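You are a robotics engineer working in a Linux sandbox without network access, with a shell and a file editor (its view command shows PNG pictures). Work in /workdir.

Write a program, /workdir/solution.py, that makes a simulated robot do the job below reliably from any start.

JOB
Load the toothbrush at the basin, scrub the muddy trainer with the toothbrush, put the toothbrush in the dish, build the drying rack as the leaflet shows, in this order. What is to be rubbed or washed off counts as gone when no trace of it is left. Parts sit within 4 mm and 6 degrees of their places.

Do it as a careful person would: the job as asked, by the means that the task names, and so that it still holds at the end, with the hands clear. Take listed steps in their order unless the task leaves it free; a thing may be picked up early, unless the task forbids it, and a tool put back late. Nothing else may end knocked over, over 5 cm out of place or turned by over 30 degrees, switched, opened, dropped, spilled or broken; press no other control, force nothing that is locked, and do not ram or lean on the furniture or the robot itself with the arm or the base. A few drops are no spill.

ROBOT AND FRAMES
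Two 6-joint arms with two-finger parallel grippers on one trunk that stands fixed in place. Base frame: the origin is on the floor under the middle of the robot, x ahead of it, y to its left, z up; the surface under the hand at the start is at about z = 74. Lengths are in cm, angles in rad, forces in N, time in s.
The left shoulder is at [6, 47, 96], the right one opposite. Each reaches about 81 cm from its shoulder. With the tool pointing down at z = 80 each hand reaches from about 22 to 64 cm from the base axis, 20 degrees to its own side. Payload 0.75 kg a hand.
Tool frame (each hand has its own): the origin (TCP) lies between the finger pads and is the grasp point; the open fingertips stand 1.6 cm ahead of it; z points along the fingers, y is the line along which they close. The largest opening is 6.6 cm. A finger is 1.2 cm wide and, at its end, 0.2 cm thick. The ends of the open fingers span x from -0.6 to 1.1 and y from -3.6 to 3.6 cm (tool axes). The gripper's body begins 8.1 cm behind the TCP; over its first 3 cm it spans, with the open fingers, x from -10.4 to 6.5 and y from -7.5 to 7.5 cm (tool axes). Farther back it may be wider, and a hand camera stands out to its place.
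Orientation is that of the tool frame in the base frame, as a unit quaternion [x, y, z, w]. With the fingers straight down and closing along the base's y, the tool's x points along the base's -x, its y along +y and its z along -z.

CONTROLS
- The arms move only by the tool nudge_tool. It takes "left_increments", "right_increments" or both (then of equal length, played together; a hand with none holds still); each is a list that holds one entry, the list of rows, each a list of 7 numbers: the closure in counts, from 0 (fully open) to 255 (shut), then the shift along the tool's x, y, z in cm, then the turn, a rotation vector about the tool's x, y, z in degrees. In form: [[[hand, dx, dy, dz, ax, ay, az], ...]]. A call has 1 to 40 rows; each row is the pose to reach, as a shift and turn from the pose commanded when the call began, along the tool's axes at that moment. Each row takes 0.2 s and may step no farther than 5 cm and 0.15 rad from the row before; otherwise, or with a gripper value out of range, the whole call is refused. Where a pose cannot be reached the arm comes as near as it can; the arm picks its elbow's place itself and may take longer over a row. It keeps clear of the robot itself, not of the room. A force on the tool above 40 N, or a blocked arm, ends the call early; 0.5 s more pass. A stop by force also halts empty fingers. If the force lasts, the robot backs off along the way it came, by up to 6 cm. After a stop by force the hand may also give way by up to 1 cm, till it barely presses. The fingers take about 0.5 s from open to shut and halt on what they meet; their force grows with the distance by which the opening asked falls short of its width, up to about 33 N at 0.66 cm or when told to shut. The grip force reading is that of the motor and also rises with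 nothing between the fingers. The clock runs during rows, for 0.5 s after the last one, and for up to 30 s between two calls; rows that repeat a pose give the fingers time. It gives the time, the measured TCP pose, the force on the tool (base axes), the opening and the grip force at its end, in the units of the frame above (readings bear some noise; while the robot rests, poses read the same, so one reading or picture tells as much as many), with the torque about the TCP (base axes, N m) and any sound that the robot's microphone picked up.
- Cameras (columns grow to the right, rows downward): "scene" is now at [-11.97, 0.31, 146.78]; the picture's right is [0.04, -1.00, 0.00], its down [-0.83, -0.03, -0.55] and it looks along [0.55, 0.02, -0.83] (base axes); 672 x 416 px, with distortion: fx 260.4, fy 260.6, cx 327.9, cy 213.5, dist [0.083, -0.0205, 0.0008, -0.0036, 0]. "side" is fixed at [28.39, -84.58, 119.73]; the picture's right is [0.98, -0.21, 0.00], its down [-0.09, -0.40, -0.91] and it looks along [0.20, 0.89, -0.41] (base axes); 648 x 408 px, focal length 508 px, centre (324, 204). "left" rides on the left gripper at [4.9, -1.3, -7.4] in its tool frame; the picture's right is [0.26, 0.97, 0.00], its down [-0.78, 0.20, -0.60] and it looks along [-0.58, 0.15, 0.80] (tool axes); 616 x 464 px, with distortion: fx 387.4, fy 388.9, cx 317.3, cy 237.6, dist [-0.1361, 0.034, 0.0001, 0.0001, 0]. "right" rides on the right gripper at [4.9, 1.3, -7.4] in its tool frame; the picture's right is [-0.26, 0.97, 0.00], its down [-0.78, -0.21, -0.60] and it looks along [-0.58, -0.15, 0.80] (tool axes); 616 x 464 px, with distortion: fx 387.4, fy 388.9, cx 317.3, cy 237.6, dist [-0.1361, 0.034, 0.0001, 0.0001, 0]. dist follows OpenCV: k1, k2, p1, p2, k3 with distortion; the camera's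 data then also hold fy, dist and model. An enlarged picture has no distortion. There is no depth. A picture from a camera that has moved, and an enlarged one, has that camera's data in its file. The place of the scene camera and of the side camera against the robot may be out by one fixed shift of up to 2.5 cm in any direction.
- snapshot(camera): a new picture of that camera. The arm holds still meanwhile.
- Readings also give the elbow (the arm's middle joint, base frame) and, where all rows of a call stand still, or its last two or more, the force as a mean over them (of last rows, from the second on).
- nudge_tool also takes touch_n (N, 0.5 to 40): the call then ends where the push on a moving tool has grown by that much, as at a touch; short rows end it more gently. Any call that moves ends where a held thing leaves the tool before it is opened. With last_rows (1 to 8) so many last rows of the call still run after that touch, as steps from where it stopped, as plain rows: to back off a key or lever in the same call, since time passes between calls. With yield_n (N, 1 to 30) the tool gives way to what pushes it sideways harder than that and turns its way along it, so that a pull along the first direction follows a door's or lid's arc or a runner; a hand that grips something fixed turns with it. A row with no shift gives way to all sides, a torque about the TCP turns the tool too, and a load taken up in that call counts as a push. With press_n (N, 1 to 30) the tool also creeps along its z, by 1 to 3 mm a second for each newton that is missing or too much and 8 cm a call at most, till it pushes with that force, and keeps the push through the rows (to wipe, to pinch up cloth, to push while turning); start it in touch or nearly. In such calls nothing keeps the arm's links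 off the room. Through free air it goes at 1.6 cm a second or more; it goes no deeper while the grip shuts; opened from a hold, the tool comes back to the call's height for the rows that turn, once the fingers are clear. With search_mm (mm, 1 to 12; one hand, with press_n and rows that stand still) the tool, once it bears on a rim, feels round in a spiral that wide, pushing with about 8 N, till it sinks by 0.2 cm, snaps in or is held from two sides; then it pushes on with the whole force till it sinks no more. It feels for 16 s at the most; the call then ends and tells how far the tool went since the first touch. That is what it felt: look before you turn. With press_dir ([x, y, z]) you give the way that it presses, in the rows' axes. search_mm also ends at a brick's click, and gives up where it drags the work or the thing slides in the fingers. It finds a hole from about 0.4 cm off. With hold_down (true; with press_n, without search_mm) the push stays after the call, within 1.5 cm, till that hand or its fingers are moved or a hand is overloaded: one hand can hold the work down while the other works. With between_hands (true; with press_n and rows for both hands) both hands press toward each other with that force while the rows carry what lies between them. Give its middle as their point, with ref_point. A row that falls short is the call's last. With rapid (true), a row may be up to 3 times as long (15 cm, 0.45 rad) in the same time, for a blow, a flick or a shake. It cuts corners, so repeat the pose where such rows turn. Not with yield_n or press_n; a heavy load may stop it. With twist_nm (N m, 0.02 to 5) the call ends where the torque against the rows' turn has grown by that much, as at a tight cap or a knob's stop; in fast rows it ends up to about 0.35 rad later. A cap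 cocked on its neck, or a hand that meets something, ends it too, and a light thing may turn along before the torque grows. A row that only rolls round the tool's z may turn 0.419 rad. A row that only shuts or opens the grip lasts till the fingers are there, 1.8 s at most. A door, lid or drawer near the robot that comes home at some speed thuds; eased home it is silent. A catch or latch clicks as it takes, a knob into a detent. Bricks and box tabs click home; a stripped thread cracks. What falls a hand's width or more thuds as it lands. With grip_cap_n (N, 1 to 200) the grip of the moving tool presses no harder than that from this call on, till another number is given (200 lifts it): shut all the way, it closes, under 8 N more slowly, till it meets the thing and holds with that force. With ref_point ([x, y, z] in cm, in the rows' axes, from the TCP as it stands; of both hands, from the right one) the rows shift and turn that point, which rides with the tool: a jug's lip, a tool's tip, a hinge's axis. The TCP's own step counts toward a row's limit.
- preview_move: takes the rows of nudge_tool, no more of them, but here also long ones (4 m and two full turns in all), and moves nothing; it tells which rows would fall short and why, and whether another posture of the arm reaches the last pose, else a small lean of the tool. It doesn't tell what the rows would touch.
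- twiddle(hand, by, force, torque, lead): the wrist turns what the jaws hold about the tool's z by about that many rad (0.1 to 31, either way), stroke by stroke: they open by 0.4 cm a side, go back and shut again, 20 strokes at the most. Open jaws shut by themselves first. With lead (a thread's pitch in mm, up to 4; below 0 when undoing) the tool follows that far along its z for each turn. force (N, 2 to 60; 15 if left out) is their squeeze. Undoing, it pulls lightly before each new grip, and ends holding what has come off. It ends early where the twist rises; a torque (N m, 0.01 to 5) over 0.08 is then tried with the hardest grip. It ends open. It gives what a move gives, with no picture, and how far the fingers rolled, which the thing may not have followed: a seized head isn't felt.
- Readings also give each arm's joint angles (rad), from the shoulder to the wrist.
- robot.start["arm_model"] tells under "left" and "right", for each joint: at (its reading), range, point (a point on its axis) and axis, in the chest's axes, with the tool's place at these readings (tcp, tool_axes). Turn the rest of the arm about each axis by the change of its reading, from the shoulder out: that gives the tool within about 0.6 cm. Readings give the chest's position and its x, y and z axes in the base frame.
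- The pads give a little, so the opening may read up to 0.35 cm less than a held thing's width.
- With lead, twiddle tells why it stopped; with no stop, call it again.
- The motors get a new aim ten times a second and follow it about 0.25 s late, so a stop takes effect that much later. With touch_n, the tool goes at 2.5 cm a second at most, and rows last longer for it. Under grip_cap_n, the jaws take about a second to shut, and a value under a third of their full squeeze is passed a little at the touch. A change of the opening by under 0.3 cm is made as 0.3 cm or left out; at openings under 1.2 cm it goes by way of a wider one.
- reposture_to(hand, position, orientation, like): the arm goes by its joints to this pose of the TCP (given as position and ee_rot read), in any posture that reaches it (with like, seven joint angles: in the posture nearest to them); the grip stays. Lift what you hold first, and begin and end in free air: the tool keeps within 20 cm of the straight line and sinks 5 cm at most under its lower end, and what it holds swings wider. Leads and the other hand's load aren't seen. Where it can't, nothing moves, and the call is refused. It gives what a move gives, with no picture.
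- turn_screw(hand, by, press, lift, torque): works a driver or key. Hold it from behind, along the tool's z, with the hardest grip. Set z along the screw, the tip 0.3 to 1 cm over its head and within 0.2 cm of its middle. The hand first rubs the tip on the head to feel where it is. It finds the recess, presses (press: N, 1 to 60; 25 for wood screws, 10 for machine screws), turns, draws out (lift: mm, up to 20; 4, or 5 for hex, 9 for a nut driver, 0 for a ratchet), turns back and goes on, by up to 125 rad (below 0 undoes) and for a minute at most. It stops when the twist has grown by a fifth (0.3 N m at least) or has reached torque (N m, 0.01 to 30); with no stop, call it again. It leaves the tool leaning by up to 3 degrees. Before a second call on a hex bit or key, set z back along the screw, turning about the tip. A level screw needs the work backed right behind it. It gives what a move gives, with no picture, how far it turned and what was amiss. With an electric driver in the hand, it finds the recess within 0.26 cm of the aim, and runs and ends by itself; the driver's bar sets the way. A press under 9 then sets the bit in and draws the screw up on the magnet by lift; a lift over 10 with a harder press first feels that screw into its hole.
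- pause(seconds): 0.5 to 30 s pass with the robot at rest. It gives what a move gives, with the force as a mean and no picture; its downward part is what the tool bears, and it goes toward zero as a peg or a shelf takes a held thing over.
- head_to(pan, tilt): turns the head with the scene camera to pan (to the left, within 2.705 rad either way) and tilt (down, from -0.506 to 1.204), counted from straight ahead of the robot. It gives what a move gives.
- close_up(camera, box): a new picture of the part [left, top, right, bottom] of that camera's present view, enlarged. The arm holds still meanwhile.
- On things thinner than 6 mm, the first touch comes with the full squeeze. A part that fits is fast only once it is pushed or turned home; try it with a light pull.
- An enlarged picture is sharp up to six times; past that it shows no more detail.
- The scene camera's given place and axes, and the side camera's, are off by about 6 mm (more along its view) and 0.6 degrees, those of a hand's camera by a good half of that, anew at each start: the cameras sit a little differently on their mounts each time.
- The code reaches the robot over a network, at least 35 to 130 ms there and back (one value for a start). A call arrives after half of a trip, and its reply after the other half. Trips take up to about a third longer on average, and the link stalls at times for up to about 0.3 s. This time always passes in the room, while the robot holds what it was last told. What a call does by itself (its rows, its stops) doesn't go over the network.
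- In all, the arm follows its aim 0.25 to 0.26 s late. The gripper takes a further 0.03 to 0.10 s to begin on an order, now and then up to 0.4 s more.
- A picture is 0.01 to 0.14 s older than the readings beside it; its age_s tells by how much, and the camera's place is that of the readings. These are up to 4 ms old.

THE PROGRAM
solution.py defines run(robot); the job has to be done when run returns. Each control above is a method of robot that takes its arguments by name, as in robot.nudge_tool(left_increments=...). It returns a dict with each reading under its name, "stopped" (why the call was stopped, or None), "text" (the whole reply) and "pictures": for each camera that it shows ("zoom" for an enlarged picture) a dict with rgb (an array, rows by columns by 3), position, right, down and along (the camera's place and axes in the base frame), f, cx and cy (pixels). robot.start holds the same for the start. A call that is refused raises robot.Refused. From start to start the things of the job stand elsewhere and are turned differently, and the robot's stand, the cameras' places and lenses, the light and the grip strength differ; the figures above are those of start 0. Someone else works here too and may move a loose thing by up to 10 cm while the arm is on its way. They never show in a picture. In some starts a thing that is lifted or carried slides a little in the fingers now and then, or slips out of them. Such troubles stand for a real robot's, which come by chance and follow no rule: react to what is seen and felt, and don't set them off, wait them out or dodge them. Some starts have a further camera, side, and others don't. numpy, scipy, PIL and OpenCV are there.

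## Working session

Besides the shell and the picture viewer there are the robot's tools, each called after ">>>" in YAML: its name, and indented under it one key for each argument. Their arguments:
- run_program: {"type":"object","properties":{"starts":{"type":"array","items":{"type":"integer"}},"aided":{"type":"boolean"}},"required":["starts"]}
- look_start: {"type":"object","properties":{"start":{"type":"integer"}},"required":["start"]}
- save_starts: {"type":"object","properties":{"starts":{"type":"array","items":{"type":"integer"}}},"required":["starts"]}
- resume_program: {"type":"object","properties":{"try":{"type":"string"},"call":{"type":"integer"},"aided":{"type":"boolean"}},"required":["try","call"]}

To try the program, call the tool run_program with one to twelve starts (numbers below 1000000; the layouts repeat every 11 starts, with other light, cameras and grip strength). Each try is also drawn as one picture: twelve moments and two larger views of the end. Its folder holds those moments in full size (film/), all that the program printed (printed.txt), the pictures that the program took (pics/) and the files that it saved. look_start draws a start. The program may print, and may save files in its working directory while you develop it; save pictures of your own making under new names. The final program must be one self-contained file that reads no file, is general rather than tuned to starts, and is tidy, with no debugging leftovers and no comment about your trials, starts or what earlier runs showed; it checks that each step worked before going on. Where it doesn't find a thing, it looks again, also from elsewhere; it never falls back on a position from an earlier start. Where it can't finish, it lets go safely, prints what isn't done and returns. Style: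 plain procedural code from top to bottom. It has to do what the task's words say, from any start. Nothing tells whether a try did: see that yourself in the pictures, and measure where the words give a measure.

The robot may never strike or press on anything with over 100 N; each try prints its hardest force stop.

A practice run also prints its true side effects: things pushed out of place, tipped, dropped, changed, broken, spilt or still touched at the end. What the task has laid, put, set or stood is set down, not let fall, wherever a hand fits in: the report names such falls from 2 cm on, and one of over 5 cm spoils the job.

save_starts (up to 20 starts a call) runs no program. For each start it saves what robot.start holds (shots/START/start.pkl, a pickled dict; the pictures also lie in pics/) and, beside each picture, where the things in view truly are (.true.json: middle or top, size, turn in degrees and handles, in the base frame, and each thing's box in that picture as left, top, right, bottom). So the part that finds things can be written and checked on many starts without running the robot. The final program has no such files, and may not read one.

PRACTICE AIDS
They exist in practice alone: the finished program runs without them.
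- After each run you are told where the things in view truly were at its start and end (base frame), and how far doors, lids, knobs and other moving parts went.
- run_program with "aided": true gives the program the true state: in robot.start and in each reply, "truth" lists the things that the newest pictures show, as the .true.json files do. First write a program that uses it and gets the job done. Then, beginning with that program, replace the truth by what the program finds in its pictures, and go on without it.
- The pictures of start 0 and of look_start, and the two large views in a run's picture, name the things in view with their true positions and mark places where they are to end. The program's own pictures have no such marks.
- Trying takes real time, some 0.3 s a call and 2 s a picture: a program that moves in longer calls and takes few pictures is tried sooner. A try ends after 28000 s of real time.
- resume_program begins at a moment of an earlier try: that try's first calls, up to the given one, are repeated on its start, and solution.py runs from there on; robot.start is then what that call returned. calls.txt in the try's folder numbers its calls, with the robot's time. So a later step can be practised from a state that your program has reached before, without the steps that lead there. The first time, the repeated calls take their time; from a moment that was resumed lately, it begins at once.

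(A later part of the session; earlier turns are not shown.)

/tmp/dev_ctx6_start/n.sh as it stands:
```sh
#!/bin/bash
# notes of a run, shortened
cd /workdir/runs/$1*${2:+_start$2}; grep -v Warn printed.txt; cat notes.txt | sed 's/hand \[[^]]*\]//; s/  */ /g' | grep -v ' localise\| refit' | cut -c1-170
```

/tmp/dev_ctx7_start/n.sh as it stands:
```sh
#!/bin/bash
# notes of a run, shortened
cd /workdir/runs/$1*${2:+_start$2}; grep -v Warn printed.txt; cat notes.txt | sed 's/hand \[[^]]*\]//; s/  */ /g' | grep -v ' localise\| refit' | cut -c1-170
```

>>> run_program:
  starts: [85,86,87,88,89,90,91,92,93,94,95]

```text
start 85: the program ran to its end; ended at 696 s after 522 calls; force stops 0; side effects: none; picture: runs/044_start85/film.png
truly, at the start (base frame, cm): toothbrush middle [62.8, 51.1, 76.0], turned 27.0 degrees; basin middle [76.1, 32.0, 77.0], turned -11.0 degrees; muddy trainer middle [42.5, 28.6, 79.3], turned -3.0 degrees; dish top [35.5, 56.1, 74.4], turned -91.0 degrees; rack tray middle [41.6, 4.0, 75.4], turned -92.0 degrees; side frame middle [67.0, 10.7, 74.6], turned 90.0 degrees; cross rail middle [41.0, -14.0, 74.9], turned 0.0 degrees; side frame middle [66.3, -11.5, 74.6], turned 89.0 degrees; cross rail middle [41.0, -19.0, 74.9], turned 0.0 degrees; washed trainer middle [40.0, 40.5, 79.3], turned 0.0 degrees; left washed insole middle [28.4, -26.7, 75.8], turned -7.0 degrees; right washed insole middle [27.0, -38.4, 75.8], turned -7.0 degrees; insole ball middle [37.4, -28.0, 75.8], turned to -0.0 degrees (shut -50.0, open 65.0); insole toe middle [42.6, -28.9, 75.8], turned to 0.0 degrees (shut -50.0, open 65.0); insole rest middle [34.1, -33.4, 74.8], turned -97.0 degrees; dish middle [35.5, 56.1, 74.8], turned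 -91.0 degrees
truly, at the end (base frame, cm): toothbrush middle [35.7, 56.2, 74.9], turned 179.0 degrees; basin middle [76.1, 32.0, 77.0], turned -11.0 degrees; muddy trainer middle [41.4, -1.4, 80.2], turned -2.0 degrees; dish top [35.5, 56.1, 74.4], turned -91.0 degrees; rack tray middle [41.6, 4.0, 75.4], turned -92.0 degrees; side frame middle [42.1, 17.2, 82.6], turned 88.0 degrees; cross rail middle [47.6, 4.0, 90.2], turned 88.0 degrees; side frame middle [41.2, -9.2, 82.6], turned -92.0 degrees; cross rail middle [35.7, 4.2, 90.2], turned 88.0 degrees; washed trainer middle [41.8, 9.8, 80.2], turned -1.0 degrees; left washed insole middle [37.0, 10.0, 91.0], turned -2.0 degrees; right washed insole middle [36.7, -1.5, 91.0], turned -2.0 degrees; dish middle [35.5, 56.1, 74.8], turned -91.0 degrees; insole rest middle [34.2, -33.4, 74.8], turned -97.0 degrees
truly, parts that move: insole ball turns from -50 (shut) to 65 (open) degrees: -0 at the start, -14.9 to 1.1 on the way, -14.7 at the end; insole toe turns from -50 (shut) to 65 (open) degrees: 0 at the start, -3.4 to 0.5 on the way, -3.2 at the end; insole ball turns from -50 (shut) to 65 (open) degrees: -0 at the start, -0 to -0 on the way, -0 at the end; insole ball turns from -50 (shut) to 65 (open) degrees: -0 at the start, -0 to -0 on the way, -0 at the end; insole toe turns from -50 (shut) to 65 (open) degrees: 0 at the start, 0 to 0 on the way, 0 at the end; insole toe turns from -50 (shut) to 65 (open) degrees: 0 at the start, 0 to 0 on the way, 0 at the end; insole ball turns from -50 (shut) to 65 (open) degrees: -0 at the start, -0 to -0 on the way, -0 at the end; insole ball turns from -50 (shut) to 65 (open) degrees: -0.8 at the start, -0.8 to -0.8 on the way, -0.8 at the end
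All done.

start 86: the program ran to its end; ended at 117 s after 118 calls; force stops 0; side effects: none; picture: runs/044_start86/film.png
truly, at the start (base frame, cm): toothbrush middle [55.3, 46.2, 76.0], turned -17.0 degrees; basin middle [62.8, 29.5, 77.0], turned 56.0 degrees; muddy trainer middle [37.2, 22.4, 79.3], turned -3.0 degrees; dish top [30.5, 51.0, 74.4], turned -111.0 degrees; rack tray middle [37.0, -0.4, 75.4], turned -92.0 degrees; side frame middle [64.6, 6.1, 74.6], turned 93.0 degrees; cross rail middle [35.4, -19.7, 74.9], turned -1.0 degrees; side frame middle [62.2, -16.2, 74.6], turned 89.0 degrees; cross rail middle [34.7, -24.6, 74.9], turned 0.0 degrees; washed trainer middle [32.8, 34.3, 79.3], turned 1.0 degrees; left washed insole middle [30.4, -35.0, 75.8], turned -2.0 degrees; right washed insole middle [29.9, -46.8, 75.8], turned -2.0 degrees; insole ball middle [39.5, -35.5, 75.8], turned to -0.0 degrees (shut -50.0, open 65.0); insole toe middle [44.7, -36.0, 75.8], turned to 0.0 degrees (shut -50.0, open 65.0); insole rest middle [36.6, -41.2, 74.8], turned -92.0 degrees
truly, at the end (base frame, cm): toothbrush middle [55.3, 46.2, 76.0], turned -17.0 degrees; basin middle [62.8, 29.5, 77.0], turned 56.0 degrees; muddy trainer middle [37.2, 22.4, 79.3], turned -3.0 degrees; dish top [30.5, 51.0, 74.4], turned -111.0 degrees; rack tray middle [37.0, -0.4, 75.4], turned -92.0 degrees; side frame middle [64.6, 6.1, 74.6], turned 93.0 degrees; cross rail middle [35.4, -19.7, 74.9], turned -1.0 degrees; side frame middle [62.2, -16.2, 74.6], turned 89.0 degrees; cross rail middle [34.7, -24.6, 74.9], turned 0.0 degrees; washed trainer middle [32.8, 34.3, 79.3], turned 1.0 degrees; left washed insole middle [30.4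, -35.0, 75.8], turned -2.0 degrees; right washed insole middle [29.9, -46.8, 75.8], turned -2.0 degrees; dish middle [30.5, 51.0, 74.8], turned -111.0 degrees; insole ball middle [39.0, -47.0, 75.8], turned to -0.0 degrees (shut -50.0, open 65.0); insole toe middle [44.3, -46.9, 75.8], turned to 0.0 degrees (shut -50.0, open 65.0); insole rest middle [36.6, -41.2, 74.8], turned -92.0 degrees
truly, parts that move: insole ball turns from -50 (shut) to 65 (open) degrees: -0 at the start, -0 to -0 on the way, -0 at the end; insole toe turns from -50 (shut) to 65 (open) degrees: 0 at the start, 0 to 0 on the way, 0 at the end; insole ball turns from -50 (shut) to 65 (open) degrees: -0 at the start, -0 to -0 on the way, -0 at the end; insole toe turns from -50 (shut) to 65 (open) degrees: 0 at the start, 0 to 0 on the way, 0 at the end; insole ball turns from -50 (shut) to 65 (open) degrees: -0 at the start, -0 to -0 on the way, -0 at the end; insole toe turns from -50 (shut) to 65 (open) degrees: 0 at the start, 0 to 0 on the way, 0 at the end
Trying again: no mud is seen on the trainer
Trying again: no mud is seen on the trainer
Trying again: no mud is seen on the trainer
Trying again: no mud is seen on the trainer
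Trying again: no mud is seen on the trainer
Trying again: no mud is seen on the trainer
Trying again: no mud is seen on the trainer
Trying again: no mud is seen on the trainer
Trying again: no mud is seen on the trainer
Trying again: no mud is seen on the trainer
Trying again: no mud is seen on the trainer
Trying again: no mud is seen on the trainer
Not done: scrubbing the trainer, putting the toothbrush in the dish, building the rack

start 87: the program ran to its end; ended at 640 s after 490 calls; force stops 0; side effects: none; picture: runs/044_start87/film.png
truly, at the start (base frame, cm): toothbrush middle [62.4, 43.5, 76.0], turned -9.0 degrees; basin middle [65.1, 30.2, 77.0], turned 80.0 degrees; muddy trainer middle [36.7, 23.4, 79.3], turned -4.0 degrees; dish top [30.5, 50.5, 74.4], turned -76.0 degrees; rack tray middle [36.2, -0.7, 75.4], turned -87.0 degrees; side frame middle [65.3, 8.5, 74.6], turned 90.0 degrees; cross rail middle [36.0, -19.0, 74.9], turned 0.0 degrees; side frame middle [61.7, -14.4, 74.6], turned 91.0 degrees; cross rail middle [37.8, -26.8, 74.9], turned 0.0 degrees; washed trainer middle [36.8, 35.8, 79.3], turned -1.0 degrees; left washed insole middle [44.5, -34.0, 75.8], turned -6.0 degrees; right washed insole middle [43.3, -45.8, 75.8], turned -6.0 degrees; brush rest middle [60.5, 43.8, 75.1], turned -99.0 degrees; dish middle [30.5, 50.5, 74.8], turned -76.0 degrees; insole ball middle [53.5, -35.1, 75.8], turned to -0.0 degrees (shut -50.0, open 65.0)
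truly, at the end (base frame, cm): toothbrush middle [30.5, 50.6, 74.9], turned 14.0 degrees; basin middle [65.1, 30.2, 77.0], turned 80.0 degrees; muddy trainer middle [36.6, -6.2, 80.2], turned 4.0 degrees; dish top [30.5, 50.5, 74.4], turned -76.0 degrees; rack tray middle [36.2, -0.6, 75.4], turned -87.0 degrees; side frame middle [35.5, 12.5, 82.6], turned 93.0 degrees; cross rail middle [42.3, -0.3, 90.2], turned -87.0 degrees; side frame middle [37.0, -13.8, 82.6], turned -87.0 degrees; cross rail middle [30.4, -0.8, 90.2], turned 93.0 degrees; washed trainer middle [35.9, 5.1, 80.2], turned 4.0 degrees; left washed insole middle [31.2, 4.9, 91.0], turned 3.0 degrees; right washed insole middle [31.8, -6.7, 91.0], turned 3.0 degrees; dish middle [30.5, 50.5, 74.8], turned -76.0 degrees
truly, parts that move: insole ball turns from -50 (shut) to 65 (open) degrees: -0 at the start, -14.9 to 14 on the way, -14.7 at the end; insole ball turns from -50 (shut) to 65 (open) degrees: -0 at the start, -0 to -0 on the way, -0 at the end; insole ball turns from -50 (shut) to 65 (open) degrees: -0 at the start, -0 to -0 on the way, -0 at the end; insole toe turns from -50 (shut) to 65 (open) degrees: 0 at the start, -3.8 to 0.5 on the way, -3.3 at the end; insole toe turns from -50 (shut) to 65 (open) degrees: 0 at the start, 0 to 0 on the way, 0 at the end; insole toe turns from -50 (shut) to 65 (open) degrees: 0 at the start, 0 to 0 on the way, 0 at the end; insole ball turns from -50 (shut) to 65 (open) degrees: -0.7 at the start, -0.7 to -0.7 on the way, -0.7 at the end; insole ball turns from -50 (shut) to 65 (open) degrees: -14.7 at the start, -14.7 to -14.7 on the way, -14.7 at the end
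All done.

start 88: the program ran to its end; ended at 804 s after 628 calls; force stops 0; side effects: none; picture: runs/044_start88/film.png
truly, at the start (base frame, cm): toothbrush middle [51.9, 53.9, 76.0], turned 5.0 degrees; basin middle [67.3, 40.6, 77.0], turned -162.0 degrees; muddy trainer middle [35.5, 33.7, 79.3], turned 3.0 degrees; dish top [34.3, 61.7, 74.4], turned -88.0 degrees; rack tray middle [33.9, 10.9, 75.4], turned -89.0 degrees; side frame middle [63.0, 18.8, 74.6], turned 88.0 degrees; cross rail middle [37.3, -8.7, 74.9], turned -2.0 degrees; side frame middle [61.8, -2.9, 74.6], turned 92.0 degrees; cross rail middle [38.0, -15.4, 74.9], turned 0.0 degrees; washed trainer middle [35.0, 45.5, 79.3], turned 0.0 degrees; left washed insole middle [35.8, -23.7, 75.8], turned 1.0 degrees; right washed insole middle [36.0, -35.5, 75.8], turned 1.0 degrees; insole ball middle [44.9, -23.7, 75.8], turned to -0.0 degrees (shut -50.0, open 65.0); insole toe middle [50.2, -24.0, 75.8], turned to 0.0 degrees (shut -50.0, open 65.0); brush rest middle [50.0, 53.7, 75.1], turned -85.0 degrees; dish middle [34.3, 61.7, 74.8], turned -88.0 degrees
truly, at the end (base frame, cm): toothbrush middle [34.3, 61.7, 74.9], turned 2.0 degrees; basin middle [67.3, 40.6, 77.0], turned -162.0 degrees; muddy trainer middle [34.0, 5.2, 80.2], turned 1.0 degrees; dish top [34.3, 61.7, 74.4], turned -88.0 degrees; rack tray middle [33.9, 10.8, 75.4], turned -88.0 degrees; side frame middle [33.6, 24.0, 82.6], turned 91.0 degrees; cross rail middle [40.0, 11.1, 90.2], turned -88.0 degrees; side frame middle [34.3, -2.4, 82.6], turned -88.0 degrees; cross rail middle [28.0, 10.6, 90.2], turned 92.0 degrees; washed trainer middle [33.8, 16.3, 80.2], turned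 2.0 degrees; left washed insole middle [29.0, 16.5, 91.0], turned 1.0 degrees; right washed insole middle [29.3, 4.9, 91.0], turned 1.0 degrees; dish middle [34.3, 61.7, 74.8], turned -88.0 degrees; brush rest middle [50.0, 53.7, 75.1], turned -85.0 degrees
truly, parts that move: insole ball turns from -50 (shut) to 65 (open) degrees: -0 at the start, -14.9 to 6.4 on the way, -14.6 at the end; insole toe turns from -50 (shut) to 65 (open) degrees: 0 at the start, -3.6 to 0.1 on the way, -3.2 at the end; insole ball turns from -50 (shut) to 65 (open) degrees: -0 at the start, -0 to -0 on the way, -0 at the end; insole ball turns from -50 (shut) to 65 (open) degrees: -0 at the start, -0 to -0 on the way, -0 at the end; insole toe turns from -50 (shut) to 65 (open) degrees: 0 at the start, 0 to 0 on the way, 0 at the end; insole toe turns from -50 (shut) to 65 (open) degrees: 0 at the start, 0 to 0 on the way, 0 at the end; insole ball turns from -50 (shut) to 65 (open) degrees: 1.1 at the start, 1.1 to 1.1 on the way, 1.1 at the end; insole ball turns from -50 (shut) to 65 (open) degrees: -14.5 at the start, -14.5 to -14.5 on the way, -14.5 at the end
All done.

start 89: the program ran to its end; ended at 710 s after 547 calls; force stops 0; side effects: none; picture: runs/044_start89/film.png
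truly, at the start (base frame, cm): toothbrush middle [58.1, 48.1, 76.0], turned -14.0 degrees; basin middle [71.8, 30.3, 77.0], turned -158.0 degrees; muddy trainer middle [45.7, 23.5, 79.3], turned 5.0 degrees; dish top [34.8, 50.7, 74.4], turned -90.0 degrees; rack tray middle [40.0, -0.5, 75.4], turned -90.0 degrees; side frame middle [64.9, 6.9, 74.6], turned 89.0 degrees; cross rail middle [38.8, -19.5, 74.9], turned -1.0 degrees; side frame middle [66.1, -18.7, 74.6], turned 87.0 degrees; cross rail middle [41.2, -25.3, 74.9], turned 1.0 degrees; washed trainer middle [40.0, 35.5, 79.3], turned 0.0 degrees; left washed insole middle [44.9, -35.8, 75.8], turned 3.0 degrees; right washed insole middle [45.5, -47.6, 75.8], turned 3.0 degrees; dish middle [34.8, 50.7, 74.8], turned -90.0 degrees; brush rest middle [56.2, 48.6, 75.1], turned -104.0 degrees; insole ball middle [53.9, -35.5, 75.8], turned to -0.0 degrees (shut -50.0, open 65.0)
truly, at the end (base frame, cm): toothbrush middle [34.7, 50.7, 74.9], turned 180.0 degrees; basin middle [71.8, 30.3, 77.0], turned -158.0 degrees; muddy trainer middle [40.1, -6.3, 80.2], turned 1.0 degrees; dish top [34.8, 50.7, 74.4], turned -90.0 degrees; rack tray middle [40.0, -0.6, 75.4], turned -89.0 degrees; side frame middle [39.9, 12.5, 82.6], turned 91.0 degrees; cross rail middle [46.0, -0.6, 90.2], turned 91.0 degrees; side frame middle [40.1, -13.9, 82.6], turned -89.0 degrees; cross rail middle [34.1, -0.6, 90.2], turned 91.0 degrees; washed trainer middle [40.0, 5.1, 80.2], turned 1.0 degrees; left washed insole middle [35.2, 5.1, 91.0], turned 0.0 degrees; right washed insole middle [35.3, -6.4, 91.0], turned 1.0 degrees; dish middle [34.8, 50.7, 74.8], turned -90.0 degrees
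truly, parts that move: insole ball turns from -50 (shut) to 65 (open) degrees: -0 at the start, -14.9 to 4.7 on the way, -14.6 at the end; insole ball turns from -50 (shut) to 65 (open) degrees: -0 at the start, -0 to -0 on the way, -0 at the end; insole toe turns from -50 (shut) to 65 (open) degrees: 0 at the start, -3.7 to 0 on the way, -3.2 at the end; insole ball turns from -50 (shut) to 65 (open) degrees: -0 at the start, -0 to -0 on the way, -0 at the end; insole toe turns from -50 (shut) to 65 (open) degrees: 0 at the start, 0 to 0 on the way, 0 at the end; insole toe turns from -50 (shut) to 65 (open) degrees: 0 at the start, 0 to 0 on the way, 0 at the end; insole ball turns from -50 (shut) to 65 (open) degrees: 1.3 at the start, 1.3 to 1.3 on the way, 1.3 at the end; insole ball turns from -50 (shut) to 65 (open) degrees: -14.6 at the start, -14.6 to -14.6 on the way, -14.6 at the end
All done.

start 90: the program ran to its end; ended at 747 s after 565 calls; force stops 0; side effects: none; picture: runs/044_start90/film.png
truly, at the start (base frame, cm): toothbrush middle [66.1, 49.8, 76.0], turned 18.0 degrees; basin middle [65.3, 29.2, 77.0], turned 82.0 degrees; muddy trainer middle [38.1, 26.1, 79.3], turned -1.0 degrees; dish top [36.4, 51.3, 74.4], turned -89.0 degrees; rack tray middle [42.3, 4.1, 75.4], turned -90.0 degrees; side frame middle [67.7, 9.7, 74.6], turned 97.0 degrees; cross rail middle [40.7, -14.8, 74.9], turned -3.0 degrees; side frame middle [66.3, -11.9, 74.6], turned 89.0 degrees; cross rail middle [40.3, -20.7, 74.9], turned 1.0 degrees; washed trainer middle [38.0, 39.0, 79.3], turned 4.0 degrees; left washed insole middle [37.9, -34.0, 75.8], turned 22.0 degrees; right washed insole middle [42.5, -44.9, 75.8], turned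 22.0 degrees; dish middle [36.4, 51.3, 74.8], turned -89.0 degrees; insole ball middle [46.4, -30.7, 75.8], turned to -0.0 degrees (shut -50.0, open 65.0)
truly, at the end (base frame, cm): toothbrush middle [36.3, 51.3, 74.9], turned -179.0 degrees; basin middle [65.3, 29.2, 77.0], turned 82.0 degrees; muddy trainer middle [42.4, -1.6, 80.2], turned 0.0 degrees; dish top [36.4, 51.3, 74.4], turned -89.0 degrees; rack tray middle [42.3, 4.0, 75.4], turned -90.0 degrees; side frame middle [42.3, 17.2, 82.6], turned 90.0 degrees; cross rail middle [48.3, 4.2, 90.2], turned 90.0 degrees; side frame middle [42.4, -9.2, 82.6], turned -90.0 degrees; cross rail middle [36.3, 3.8, 90.2], turned 90.0 degrees; washed trainer middle [42.3, 9.5, 80.2], turned 1.0 degrees; left washed insole middle [37.5, 9.8, 91.0], turned 0.0 degrees; right washed insole middle [37.4, -1.8, 91.0], turned 1.0 degrees; dish middle [36.4, 51.3, 74.8], turned -89.0 degrees
truly, parts that move: insole ball turns from -50 (shut) to 65 (open) degrees: -0 at the start, -15.1 to 8 on the way, -13.3 at the end; insole toe turns from -50 (shut) to 65 (open) degrees: 0 at the start, 0 to 0 on the way, 0 at the end; insole toe turns from -50 (shut) to 65 (open) degrees: 0 at the start, 0 to 0 on the way, 0 at the end; insole toe turns from -50 (shut) to 65 (open) degrees: 0 at the start, -3.5 to 0.8 on the way, -3.3 at the end; insole ball turns from -50 (shut) to 65 (open) degrees: -0 at the start, -0 to -0 on the way, -0 at the end; insole ball turns from -50 (shut) to 65 (open) degrees: -0 at the start, -0 to -0 on the way, -0 at the end; insole ball turns from -50 (shut) to 65 (open) degrees: -1 at the start, -1 to -1 on the way, -1 at the end; insole ball turns from -50 (shut) to 65 (open) degrees: -14.9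 at the start, -14.9 to -14.9 on the way, -14.9 at the end
All done.

start 91: the program ran to its end; ended at 791 s after 572 calls; force stops 0; side effects: none; picture: runs/044_start91/film.png
truly, at the start (base frame, cm): toothbrush middle [59.8, 50.1, 76.0], turned 4.0 degrees; basin middle [74.9, 34.0, 77.0], turned -52.0 degrees; muddy trainer middle [47.5, 27.0, 79.3], turned 6.0 degrees; dish top [35.9, 53.8, 74.4], turned -79.0 degrees; rack tray middle [43.0, 4.3, 75.4], turned -90.0 degrees; side frame middle [67.1, 10.4, 74.6], turned 88.0 degrees; cross rail middle [38.2, -14.2, 74.9], turned 3.0 degrees; side frame middle [67.0, -9.2, 74.6], turned 90.0 degrees; cross rail middle [42.1, -20.5, 74.9], turned 2.0 degrees; washed trainer middle [40.4, 40.5, 79.3], turned -1.0 degrees; left washed insole middle [33.1, -32.1, 75.8], turned 14.0 degrees; right washed insole middle [36.0, -43.6, 75.8], turned 14.0 degrees; insole ball middle [42.0, -30.1, 75.8], turned to -0.0 degrees (shut -50.0, open 65.0); insole toe middle [47.1, -29.1, 75.8], turned to 0.0 degrees (shut -50.0, open 65.0); dish middle [35.9, 53.8, 74.8], turned -79.0 degrees; insole rest middle [40.8, -36.3, 74.8], turned -76.0 degrees
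truly, at the end (base frame, cm): toothbrush middle [35.8, 53.7, 74.9], turned 5.0 degrees; basin middle [74.9, 34.0, 77.0], turned -52.0 degrees; muddy trainer middle [43.0, -1.1, 80.2], turned 1.0 degrees; dish top [35.9, 53.8, 74.4], turned -79.0 degrees; rack tray middle [43.0, 4.3, 75.4], turned -90.0 degrees; side frame middle [43.0, 17.5, 82.6], turned 90.0 degrees; cross rail middle [48.9, 4.5, 90.2], turned 90.0 degrees; side frame middle [43.0, -8.9, 82.6], turned -90.0 degrees; cross rail middle [36.9, 4.3, 90.2], turned 90.0 degrees; washed trainer middle [43.0, 9.9, 80.2], turned -1.0 degrees; left washed insole middle [38.0, 10.1, 91.0], turned 0.0 degrees; right washed insole middle [38.3, -1.4, 91.0], turned 0.0 degrees; dish middle [35.9, 53.8, 74.8], turned -79.0 degrees; insole rest middle [40.8, -36.3, 74.8], turned -76.0 degrees
truly, parts that move: insole ball turns from -50 (shut) to 65 (open) degrees: -0 at the start, -14.8 to 14.1 on the way, -14.6 at the end; insole toe turns from -50 (shut) to 65 (open) degrees: 0 at the start, -3.7 to 0 on the way, -3.2 at the end; insole ball turns from -50 (shut) to 65 (open) degrees: -0 at the start, -0 to -0 on the way, -0 at the end; insole ball turns from -50 (shut) to 65 (open) degrees: -0 at the start, -0 to -0 on the way, -0 at the end; insole toe turns from -50 (shut) to 65 (open) degrees: 0 at the start, 0 to 0 on the way, 0 at the end; insole toe turns from -50 (shut) to 65 (open) degrees: 0 at the start, 0 to 0 on the way, 0 at the end; insole ball turns from -50 (shut) to 65 (open) degrees: 0.1 at the start, 0.1 to 0.1 on the way, 0.1 at the end; insole ball turns from -50 (shut) to 65 (open) degrees: -14.6 at the start, -14.6 to -14.6 on the way, -14.6 at the end
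All done.

start 92: the program ran to its end; ended at 867 s after 658 calls; force stops 0; side effects: none; picture: runs/044_start92/film.png
truly, at the start (base frame, cm): toothbrush middle [59.7, 52.5, 76.0], turned -1.0 degrees; basin middle [70.9, 37.2, 77.0], turned 155.0 degrees; muddy trainer middle [32.8, 31.4, 79.3], turned 11.0 degrees; dish top [30.3, 61.6, 74.4], turned -97.0 degrees; rack tray middle [35.5, 5.3, 75.4], turned -89.0 degrees; side frame middle [62.0, 15.5, 74.6], turned 102.0 degrees; cross rail middle [42.3, -45.4, 74.9], turned 172.0 degrees; side frame middle [63.5, -7.1, 74.6], turned 85.0 degrees; cross rail middle [36.3, -14.0, 74.9], turned 0.0 degrees; washed trainer middle [33.9, 45.5, 79.3], turned -1.0 degrees; left washed insole middle [31.4, -21.7, 75.8], turned -1.0 degrees; right washed insole middle [31.2, -33.5, 75.8], turned -1.0 degrees; insole ball middle [40.4, -22.0, 75.8], turned to -0.0 degrees (shut -50.0, open 65.0); insole toe middle [45.7, -22.4, 75.8], turned to 0.0 degrees (shut -50.0, open 65.0); insole rest middle [37.8, -27.7, 74.8], turned -91.0 degrees; insole ball middle [40.3, -33.5, 75.8], turned to -0.0 degrees (shut -50.0, open 65.0)
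truly, at the end (base frame, cm): toothbrush middle [30.3, 61.5, 74.9], turned 173.0 degrees; basin middle [70.9, 37.2, 77.0], turned 155.0 degrees; muddy trainer middle [35.7, -0.3, 80.2], turned 1.0 degrees; dish top [30.3, 61.6, 74.4], turned -97.0 degrees; rack tray middle [35.6, 5.4, 75.4], turned -89.0 degrees; side frame middle [35.4, 18.6, 82.6], turned 91.0 degrees; cross rail middle [29.5, 5.3, 90.2], turned 91.0 degrees; side frame middle [35.8, -7.8, 82.6], turned -89.0 degrees; cross rail middle [41.6, 5.6, 90.2], turned -89.0 degrees; washed trainer middle [35.6, 11.1, 80.2], turned 1.0 degrees; left washed insole middle [30.6, 11.2, 91.0], turned 1.0 degrees; right washed insole middle [30.9, -0.5, 91.0], turned 1.0 degrees; dish middle [30.3, 61.6, 74.8], turned -97.0 degrees
truly, parts that move: insole ball turns from -50 (shut) to 65 (open) degrees: -0 at the start, -0 to -0 on the way, -0 at the end; insole toe turns from -50 (shut) to 65 (open) degrees: 0 at the start, -3.6 to 0.5 on the way, -3.3 at the end; insole ball turns from -50 (shut) to 65 (open) degrees: -0 at the start, -0 to -0 on the way, -0 at the end; insole ball turns from -50 (shut) to 65 (open) degrees: -0 at the start, -14.9 to 7.8 on the way, -14.8 at the end; insole toe turns from -50 (shut) to 65 (open) degrees: 0 at the start, 0 to 0 on the way, 0 at the end; insole toe turns from -50 (shut) to 65 (open) degrees: 0 at the start, 0 to 0 on the way, 0 at the end; insole ball turns from -50 (shut) to 65 (open) degrees: -0.3 at the start, -0.3 to -0.3 on the way, -0.3 at the end; insole ball turns from -50 (shut) to 65 (open) degrees: -14.6 at the start, -14.6 to -14.6 on the way, -14.6 at the end
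Trying again: the frame1 isn't seen where it should be
All done.

start 93: the program ran to its end; ended at 684 s after 513 calls; force stops 0; side effects: none; picture: runs/044_start93/film.png
truly, at the start (base frame, cm): toothbrush middle [52.9, 36.1, 76.0], turned -17.0 degrees; basin middle [72.7, 20.8, 77.0], turned -34.0 degrees; muddy trainer middle [32.5, 14.2, 79.3], turned 0.0 degrees; dish top [31.5, 37.5, 74.4], turned -90.0 degrees; rack tray middle [35.2, -10.9, 75.4], turned -87.0 degrees; side frame middle [61.4, -0.7, 74.6], turned 99.0 degrees; cross rail middle [35.4, -29.5, 74.9], turned 0.0 degrees; side frame middle [62.8, -21.1, 74.6], turned 86.0 degrees; cross rail middle [40.2, -35.6, 74.9], turned 5.0 degrees; washed trainer middle [36.4, 25.6, 79.3], turned 1.0 degrees; left washed insole middle [42.0, -45.7, 75.8], turned 8.0 degrees; right washed insole middle [43.6, -57.4, 75.8], turned 8.0 degrees; dish middle [31.5, 37.5, 74.8], turned -90.0 degrees; brush rest middle [51.0, 36.7, 75.1], turned -107.0 degrees
truly, at the end (base frame, cm): toothbrush middle [31.6, 37.4, 74.9], turned 1.0 degrees; basin middle [72.7, 20.8, 77.0], turned -34.0 degrees; muddy trainer middle [35.3, -16.4, 80.2], turned 3.0 degrees; dish top [31.5, 37.5, 74.4], turned -90.0 degrees; rack tray middle [35.2, -10.7, 75.4], turned -88.0 degrees; side frame middle [34.7, 2.5, 82.6], turned 93.0 degrees; cross rail middle [41.3, -10.5, 90.2], turned -87.0 degrees; side frame middle [35.8, -23.9, 82.6], turned -87.0 degrees; cross rail middle [29.3, -11.0, 90.2], turned 93.0 degrees; washed trainer middle [35.0, -4.9, 80.2], turned 3.0 degrees; left washed insole middle [30.2, -5.1, 91.0], turned 3.0 degrees; right washed insole middle [30.7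, -16.7, 91.0], turned 3.0 degrees; insole rest middle [49.2, -50.6, 74.8], turned -82.0 degrees; dish middle [31.5, 37.5, 74.8], turned -90.0 degrees
truly, parts that move: insole ball turns from -50 (shut) to 65 (open) degrees: -0 at the start, -0 to -0 on the way, -0 at the end; insole ball turns from -50 (shut) to 65 (open) degrees: -0 at the start, -0 to -0 on the way, -0 at the end; insole ball turns from -50 (shut) to 65 (open) degrees: -0 at the start, -14.9 to 4 on the way, -14.6 at the end; insole toe turns from -50 (shut) to 65 (open) degrees: 0 at the start, -3.6 to 0.4 on the way, -3.2 at the end; insole toe turns from -50 (shut) to 65 (open) degrees: 0 at the start, 0 to 0 on the way, 0 at the end; insole toe turns from -50 (shut) to 65 (open) degrees: 0 at the start, 0 to 0 on the way, 0 at the end; insole ball turns from -50 (shut) to 65 (open) degrees: -0.3 at the start, -0.3 to -0.3 on the way, -0.3 at the end; insole ball turns from -50 (shut) to 65 (open) degrees: -14.7 at the start, -14.7 to -14.7 on the way, -14.7 at the end
All done.

start 94: the program ran to its end; ended at 841 s after 594 calls; force stops 0; side effects: none; picture: runs/044_start94/film.png
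truly, at the start (base frame, cm): toothbrush middle [63.8, 50.6, 76.0], turned -22.0 degrees; basin middle [77.2, 32.5, 77.0], turned 102.0 degrees; muddy trainer middle [39.1, 29.3, 79.3], turned 1.0 degrees; dish top [35.5, 55.1, 74.4], turned -97.0 degrees; rack tray middle [39.4, 6.2, 75.4], turned -88.0 degrees; side frame middle [66.6, 12.4, 74.6], turned 90.0 degrees; cross rail middle [38.1, -13.6, 74.9], turned 0.0 degrees; side frame middle [66.5, -7.8, 74.6], turned 99.0 degrees; cross rail middle [38.4, -19.8, 74.9], turned -1.0 degrees; washed trainer middle [38.5, 40.8, 79.3], turned 0.0 degrees; left washed insole middle [44.4, -28.7, 75.8], turned -32.0 degrees; right washed insole middle [38.2, -38.7, 75.8], turned -32.0 degrees; dish middle [35.5, 55.1, 74.8], turned -97.0 degrees; insole ball middle [52.0, -33.6, 75.8], turned to -0.0 degrees (shut -50.0, open 65.0); brush rest middle [62.0, 51.4, 75.1], turned -112.0 degrees; insole rest middle [46.8, -37.1, 74.8], turned -122.0 degrees
truly, at the end (base frame, cm): toothbrush middle [35.6, 55.1, 74.9], turned 174.0 degrees; basin middle [77.2, 32.5, 77.0], turned 102.0 degrees; muddy trainer middle [39.6, 0.8, 80.2], turned 2.0 degrees; dish top [35.5, 55.1, 74.4], turned -97.0 degrees; rack tray middle [39.5, 6.2, 75.4], turned -88.0 degrees; side frame middle [39.1, 19.4, 82.6], turned 92.0 degrees; cross rail middle [45.4, 6.3, 90.2], turned -88.0 degrees; side frame middle [39.8, -7.0, 82.6], turned -88.0 degrees; cross rail middle [33.4, 6.0, 90.2], turned 92.0 degrees; washed trainer middle [39.4, 12.0, 80.2], turned 2.0 degrees; left washed insole middle [34.4, 11.9, 91.0], turned 1.0 degrees; right washed insole middle [34.7, 0.2, 91.0], turned 2.0 degrees; dish middle [35.5, 55.1,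 74.8], turned -97.0 degrees
truly, parts that move: insole ball turns from -50 (shut) to 65 (open) degrees: -0 at the start, -14.9 to 2.4 on the way, -14.6 at the end; insole toe turns from -50 (shut) to 65 (open) degrees: 0 at the start, -3.4 to 0 on the way, -3.2 at the end; insole ball turns from -50 (shut) to 65 (open) degrees: -0 at the start, -0 to -0 on the way, -0 at the end; insole ball turns from -50 (shut) to 65 (open) degrees: -0 at the start, -0 to -0 on the way, -0 at the end; insole toe turns from -50 (shut) to 65 (open) degrees: 0 at the start, 0 to 0 on the way, 0 at the end; insole toe turns from -50 (shut) to 65 (open) degrees: 0 at the start, 0 to 0 on the way, 0 at the end; insole ball turns from -50 (shut) to 65 (open) degrees: 1.3 at the start, 1.3 to 1.3 on the way, 1.3 at the end; insole ball turns from -50 (shut) to 65 (open) degrees: -0 at the start, -0 to -0 on the way, -0 at the end
Trying again: the rail1 has slipped out of the fingers
All done.

start 95: the program ran to its end; ended at 783 s after 599 calls; force stops 0; side effects: none; picture: runs/044_start95/film.png
truly, at the start (base frame, cm): toothbrush middle [55.1, 45.2, 76.0], turned 5.0 degrees; basin middle [72.6, 29.4, 77.0], turned -94.0 degrees; muddy trainer middle [34.4, 22.2, 79.3], turned -2.0 degrees; dish top [31.3, 47.2, 74.4], turned -93.0 degrees; rack tray middle [34.7, 0.0, 75.4], turned -91.0 degrees; side frame middle [60.6, 8.0, 74.6], turned 101.0 degrees; cross rail middle [36.2, -18.5, 74.9], turned 0.0 degrees; side frame middle [61.5, -16.6, 74.6], turned 86.0 degrees; cross rail middle [35.4, -23.5, 74.9], turned 0.0 degrees; washed trainer middle [40.3, 35.0, 79.3], turned -5.0 degrees; left washed insole middle [29.8, -31.4, 75.8],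 turned -11.0 degrees; right washed insole middle [27.6, -43.0, 75.8], turned -11.0 degrees; insole ball middle [38.7, -33.3, 75.8], turned to -0.0 degrees (shut -50.0, open 65.0); insole toe middle [43.8, -34.7, 75.8], turned to 0.0 degrees (shut -50.0, open 65.0); insole rest middle [35.1, -38.5, 74.8], turned -101.0 degrees; insole ball middle [36.5, -44.6, 75.8], turned to -0.0 degrees (shut -50.0, open 65.0)
truly, at the end (base frame, cm): toothbrush middle [31.2, 47.2, 74.9], turned -3.0 degrees; basin middle [72.6, 29.4, 77.0], turned -94.0 degrees; muddy trainer middle [34.6, -5.7, 80.2], turned -1.0 degrees; dish top [31.3, 47.2, 74.4], turned -93.0 degrees; rack tray middle [34.8, 0.0, 75.4], turned -91.0 degrees; side frame middle [35.1, 13.2, 82.6], turned 88.0 degrees; cross rail middle [40.7, -0.1, 90.2], turned -92.0 degrees; side frame middle [34.4, -13.2, 82.6], turned -91.0 degrees; cross rail middle [28.8, 0.2, 90.2], turned 88.0 degrees; washed trainer middle [34.9, 5.7, 80.2], turned -1.0 degrees; left washed insole middle [30.1, 6.1, 91.0], turned -2.0 degrees; right washed insole middle [29.7, -5.7, 91.0], turned -1.0 degrees; dish middle [31.3, 47.2, 74.8], turned -93.0 degrees; insole rest middle [35.1, -38.4, 74.8], turned -101.0 degrees
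truly, parts that move: insole ball turns from -50 (shut) to 65 (open) degrees: -0 at the start, -0 to -0 on the way, -0 at the end; insole toe turns from -50 (shut) to 65 (open) degrees: 0 at the start, -3.5 to 0 on the way, -3.2 at the end; insole ball turns from -50 (shut) to 65 (open) degrees: -0 at the start, -0 to -0 on the way, -0 at the end; insole ball turns from -50 (shut) to 65 (open) degrees: -0 at the start, -14.7 to 3.5 on the way, -14.7 at the end; insole toe turns from -50 (shut) to 65 (open) degrees: 0 at the start, 0 to 0 on the way, 0 at the end; insole toe turns from -50 (shut) to 65 (open) degrees: 0 at the start, 0 to 0 on the way, 0 at the end; insole ball turns from -50 (shut) to 65 (open) degrees: 1.7 at the start, 1.7 to 1.7 on the way, 1.7 at the end; insole ball turns from -50 (shut) to 65 (open) degrees: -0 at the start, -0 to -0 on the way, -0 at the end
All done.
```

```bash
cd /workdir/runs/044_start86; ls; tail -50 calls.txt | cut -c1-150 | head -24; ls pics | grep png | tail -45 | tr '\n' ' '; cat /workdir/dev/scrubs.sh; cat /workdir/dev/mudmap.py; grep -n "def mud_picture" -A14 /workdir/dev/*.py
```

```text
calls.txt
film
film.png
pics
printed.txt
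solution.py
69 93.5 s close_up
70 95.2 s nudge_tool
71 96.3 s nudge_tool
72 97.2 s nudge_tool
73 98.2 s nudge_tool
74 99.1 s nudge_tool
75 99.9 s nudge_tool
76 100.9 s nudge_tool
77 102.3 s nudge_tool
78 103.6 s nudge_tool
79 106.3 s nudge_tool
80 109.7 s nudge_tool
81 110.6 s reposture_to
82 110.7 s snapshot
83 110.9 s close_up
84 111.1 s close_up
85 111.3 s close_up
86 111.4 s snapshot
87 111.6 s close_up
88 111.8 s close_up
89 111.9 s snapshot
90 112.1 s close_up
91 112.3 s close_up
92 112.5 s snapshot
065_left.png 066_zoom.png 067_left.png 068_zoom.png 074_left.png 075_zoom.png 080_left.png 081_zoom.png 097_scene.png 098_zoom.png 099_zoom.png 100_zoom.png 101_scene.png 102_zoom.png 103_zoom.png 104_scene.png 105_zoom.png 106_zoom.png 107_scene.png 108_zoom.png 109_zoom.png 110_scene.png 111_zoom.png 112_zoom.png 113_scene.png 114_zoom.png 115_zoom.png 116_scene.png 117_zoom.png 118_zoom.png 119_scene.png 120_zoom.png 121_zoom.png 122_scene.png 123_zoom.png 124_zoom.png 125_scene.png 126_zoom.png 127_zoom.png 128_scene.png 129_zoom.png 130_zoom.png 131_scene.png 132_zoom.png 133_zoom.png for d in /workdir/runs/$1_*; do s=${d##*start}; echo -n "$s: "; ./n.sh $1 $s | sed -n '/saved w1 /,/saved w2/p' | grep "bare\|mud \|width" | sed 's/^ *[0-9]* //; s/\[ */[/g' | awk '/^bare/{printf "b%s%s ", $2,$3} /^mud/{printf "m%s ", $2} /^width/{printf "| "}'; echo; done
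exec(open('/workdir/dev/replay.py').read())
def mudmaps(run, ns):
    log=pickle.load(open('/workdir/runs/%s/log.pkl'%run,'rb')); ims=[]
    off=sum(l[0].isdigit() for l in open('/workdir/runs/%s/calls.txt'%run))-(len(log)-1)
    for n in ns:
        world,arm,thing,a,k=relook(run,n,log); look(world,arm,thing,*a,**k)
        p=log[n+1-off][2]['pictures']['zoom']; v=make_view(p,world['scene'],np.eye(4))
        pts=on_upper(thing,TOE); px=np.float32(project(v,pts)).reshape(70,65,2)
        c=cv2.remap(v['image'],px[...,0],px[...,1],cv2.INTER_LINEAR)[::-1,::-1]
        m=(c[...,0]-c[...,2])/(c[...,0]+c[...,2]); base=np.median(m)
        print(n,'base %.2f sum %.1f max %.2f'%(base,np.maximum(m-base-.06,0)[12:55,10:55].sum(),(m-base)[12:55,10:55].max()))
        ims+=[cv2.resize(np.clip(300*c**.75,0,255).astype(np.uint8),None,fx=5,fy=5),cv2.resize(np.repeat(np.clip((m-base+.1)*400,0,255).astype(np.uint8)[...,None],3,2),None,fx=5,fy=5)]
    show(ims[0::2]+ims[1::2],len(ns))
import os; os.makedirs('/tmp/rd',exist_ok=True); os.chdir('/tmp/rd'); note=lambda *a:0
if __name__=='__main__': mudmaps(sys.argv[1],list(map(int,sys.argv[2:])))
/workdir/dev/d_aid.py:94:def mud_picture(world, colours, brown, cap):
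/workdir/dev/d_aid.py-95-    n = world.get('calls', 0) + len(world['robot'].log) - 1
/workdir/dev/d_aid.py-96-    a = np.clip(300 * np.maximum(colours, 0) ** .75, 0, 255); b = np.repeat(np.clip(brown * 600, 0, 255)[..., None], 3, 2); b[~cap, 2] = 120; b[cap & (brown > .12), 1:] = 0
/workdir/dev/d_aid.py-97-    cv2.imwrite('mud_%03d.png' % n, cv2.resize(np.uint8(np.vstack([a[::-1, ::-1], b[::-1, ::-1]])), None, fx=3, fy=3)[:, :, ::-1])
/workdir/dev/d_aid.py-98-    return '#%d' % n
/workdir/dev/d_aid.py-99-def heading(T):
/workdir/dev/d_aid.py-100-    return np.arctan2(T[1, 0], T[0, 0])
```

View /workdir/runs/044_start86/film.png

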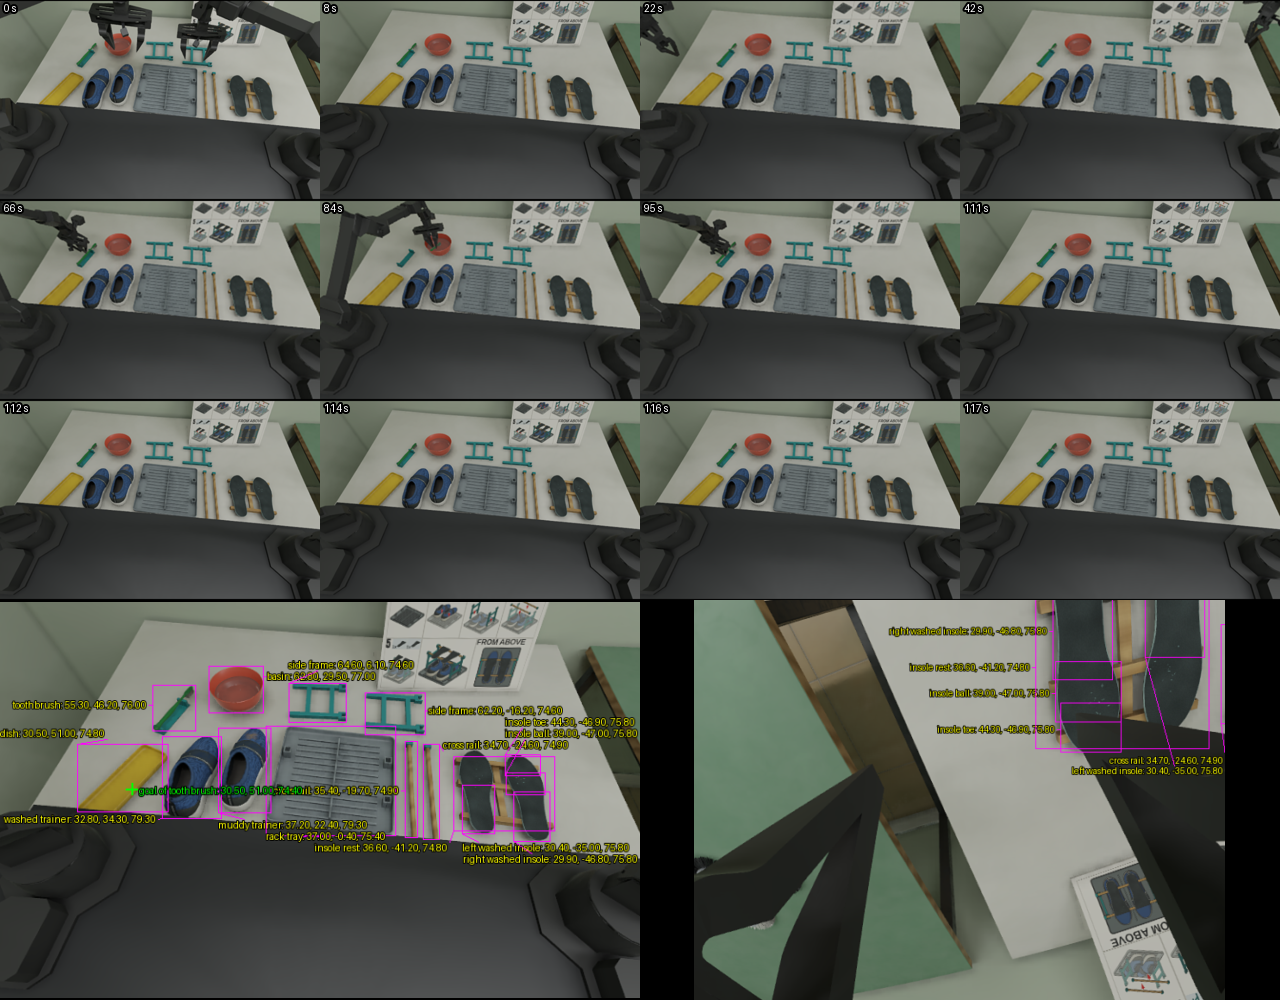

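```bash
cd /workdir/runs/044_start86; python3 - <<'E'
from PIL import Image
import glob
fs=['pics/100_zoom.png','pics/103_zoom.png']+sorted(glob.glob('pics/0[01]*_zoom.png'))[4:6]
print(fs)
ims=[Image.open(f).convert('RGB').resize((672,416)) for f in fs]
W=Image.new('RGB',(1344,832))
for i,im in enumerate(ims): W.paste(im,((i%2)*672,(i//2)*416))
W.save('/tmp/v.png')
E
cat pics/100_zoom.json
```

```text
['pics/100_zoom.png', 'pics/103_zoom.png', 'pics/011_zoom.png', 'pics/012_zoom.png']
{"position": [-12.33, 0.8, 146.47], "right": [0.0949, -0.9955, 0.0], "down": [-0.8511, -0.0811, -0.5187], "along": [0.5164, 0.0492, -0.8549], "f": 2085.7, "cx": 1014.7, "cy": 578.1, "age_s": 0.028}
```

View /tmp/v.png

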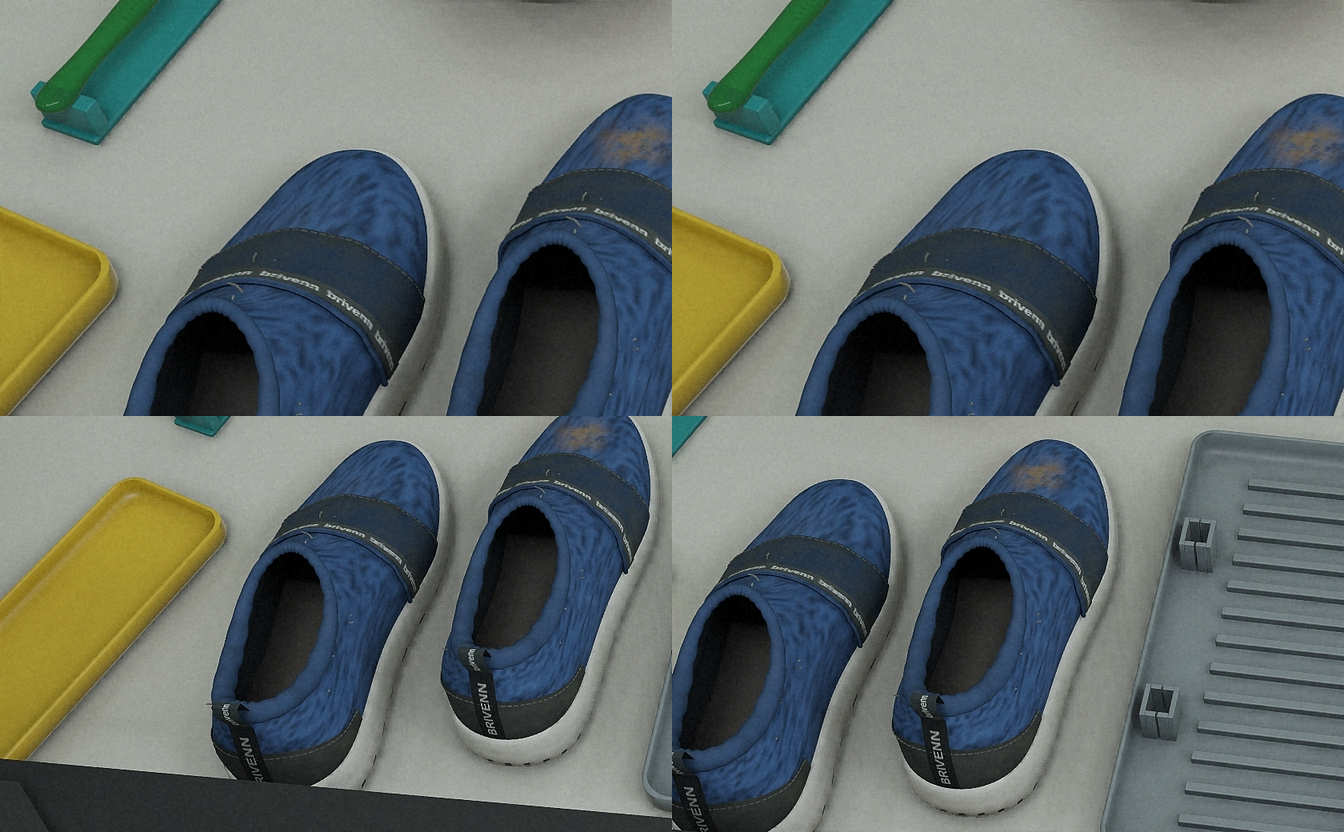

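```bash
cd /workdir/runs; for d in 03[4689]_* 042_* 043_*; do [ -f $d/notes.txt ] && (echo -n "$d "; grep refit $d/notes.txt | head -4 | sed 's/.*refit//' | tr -d '[]' | awk '{m[NR]=($1+$2)/2} END{printf "tr %.3f %.3f d=%+.3f   in %.3f %.3f d=%+.3f\n", m[1],m[2],m[1]-m[2],m[3],m[4],m[3]-m[4]}'); done | awk '{print}' | column -t | head -80
```

```text
bash: column: command not found
```

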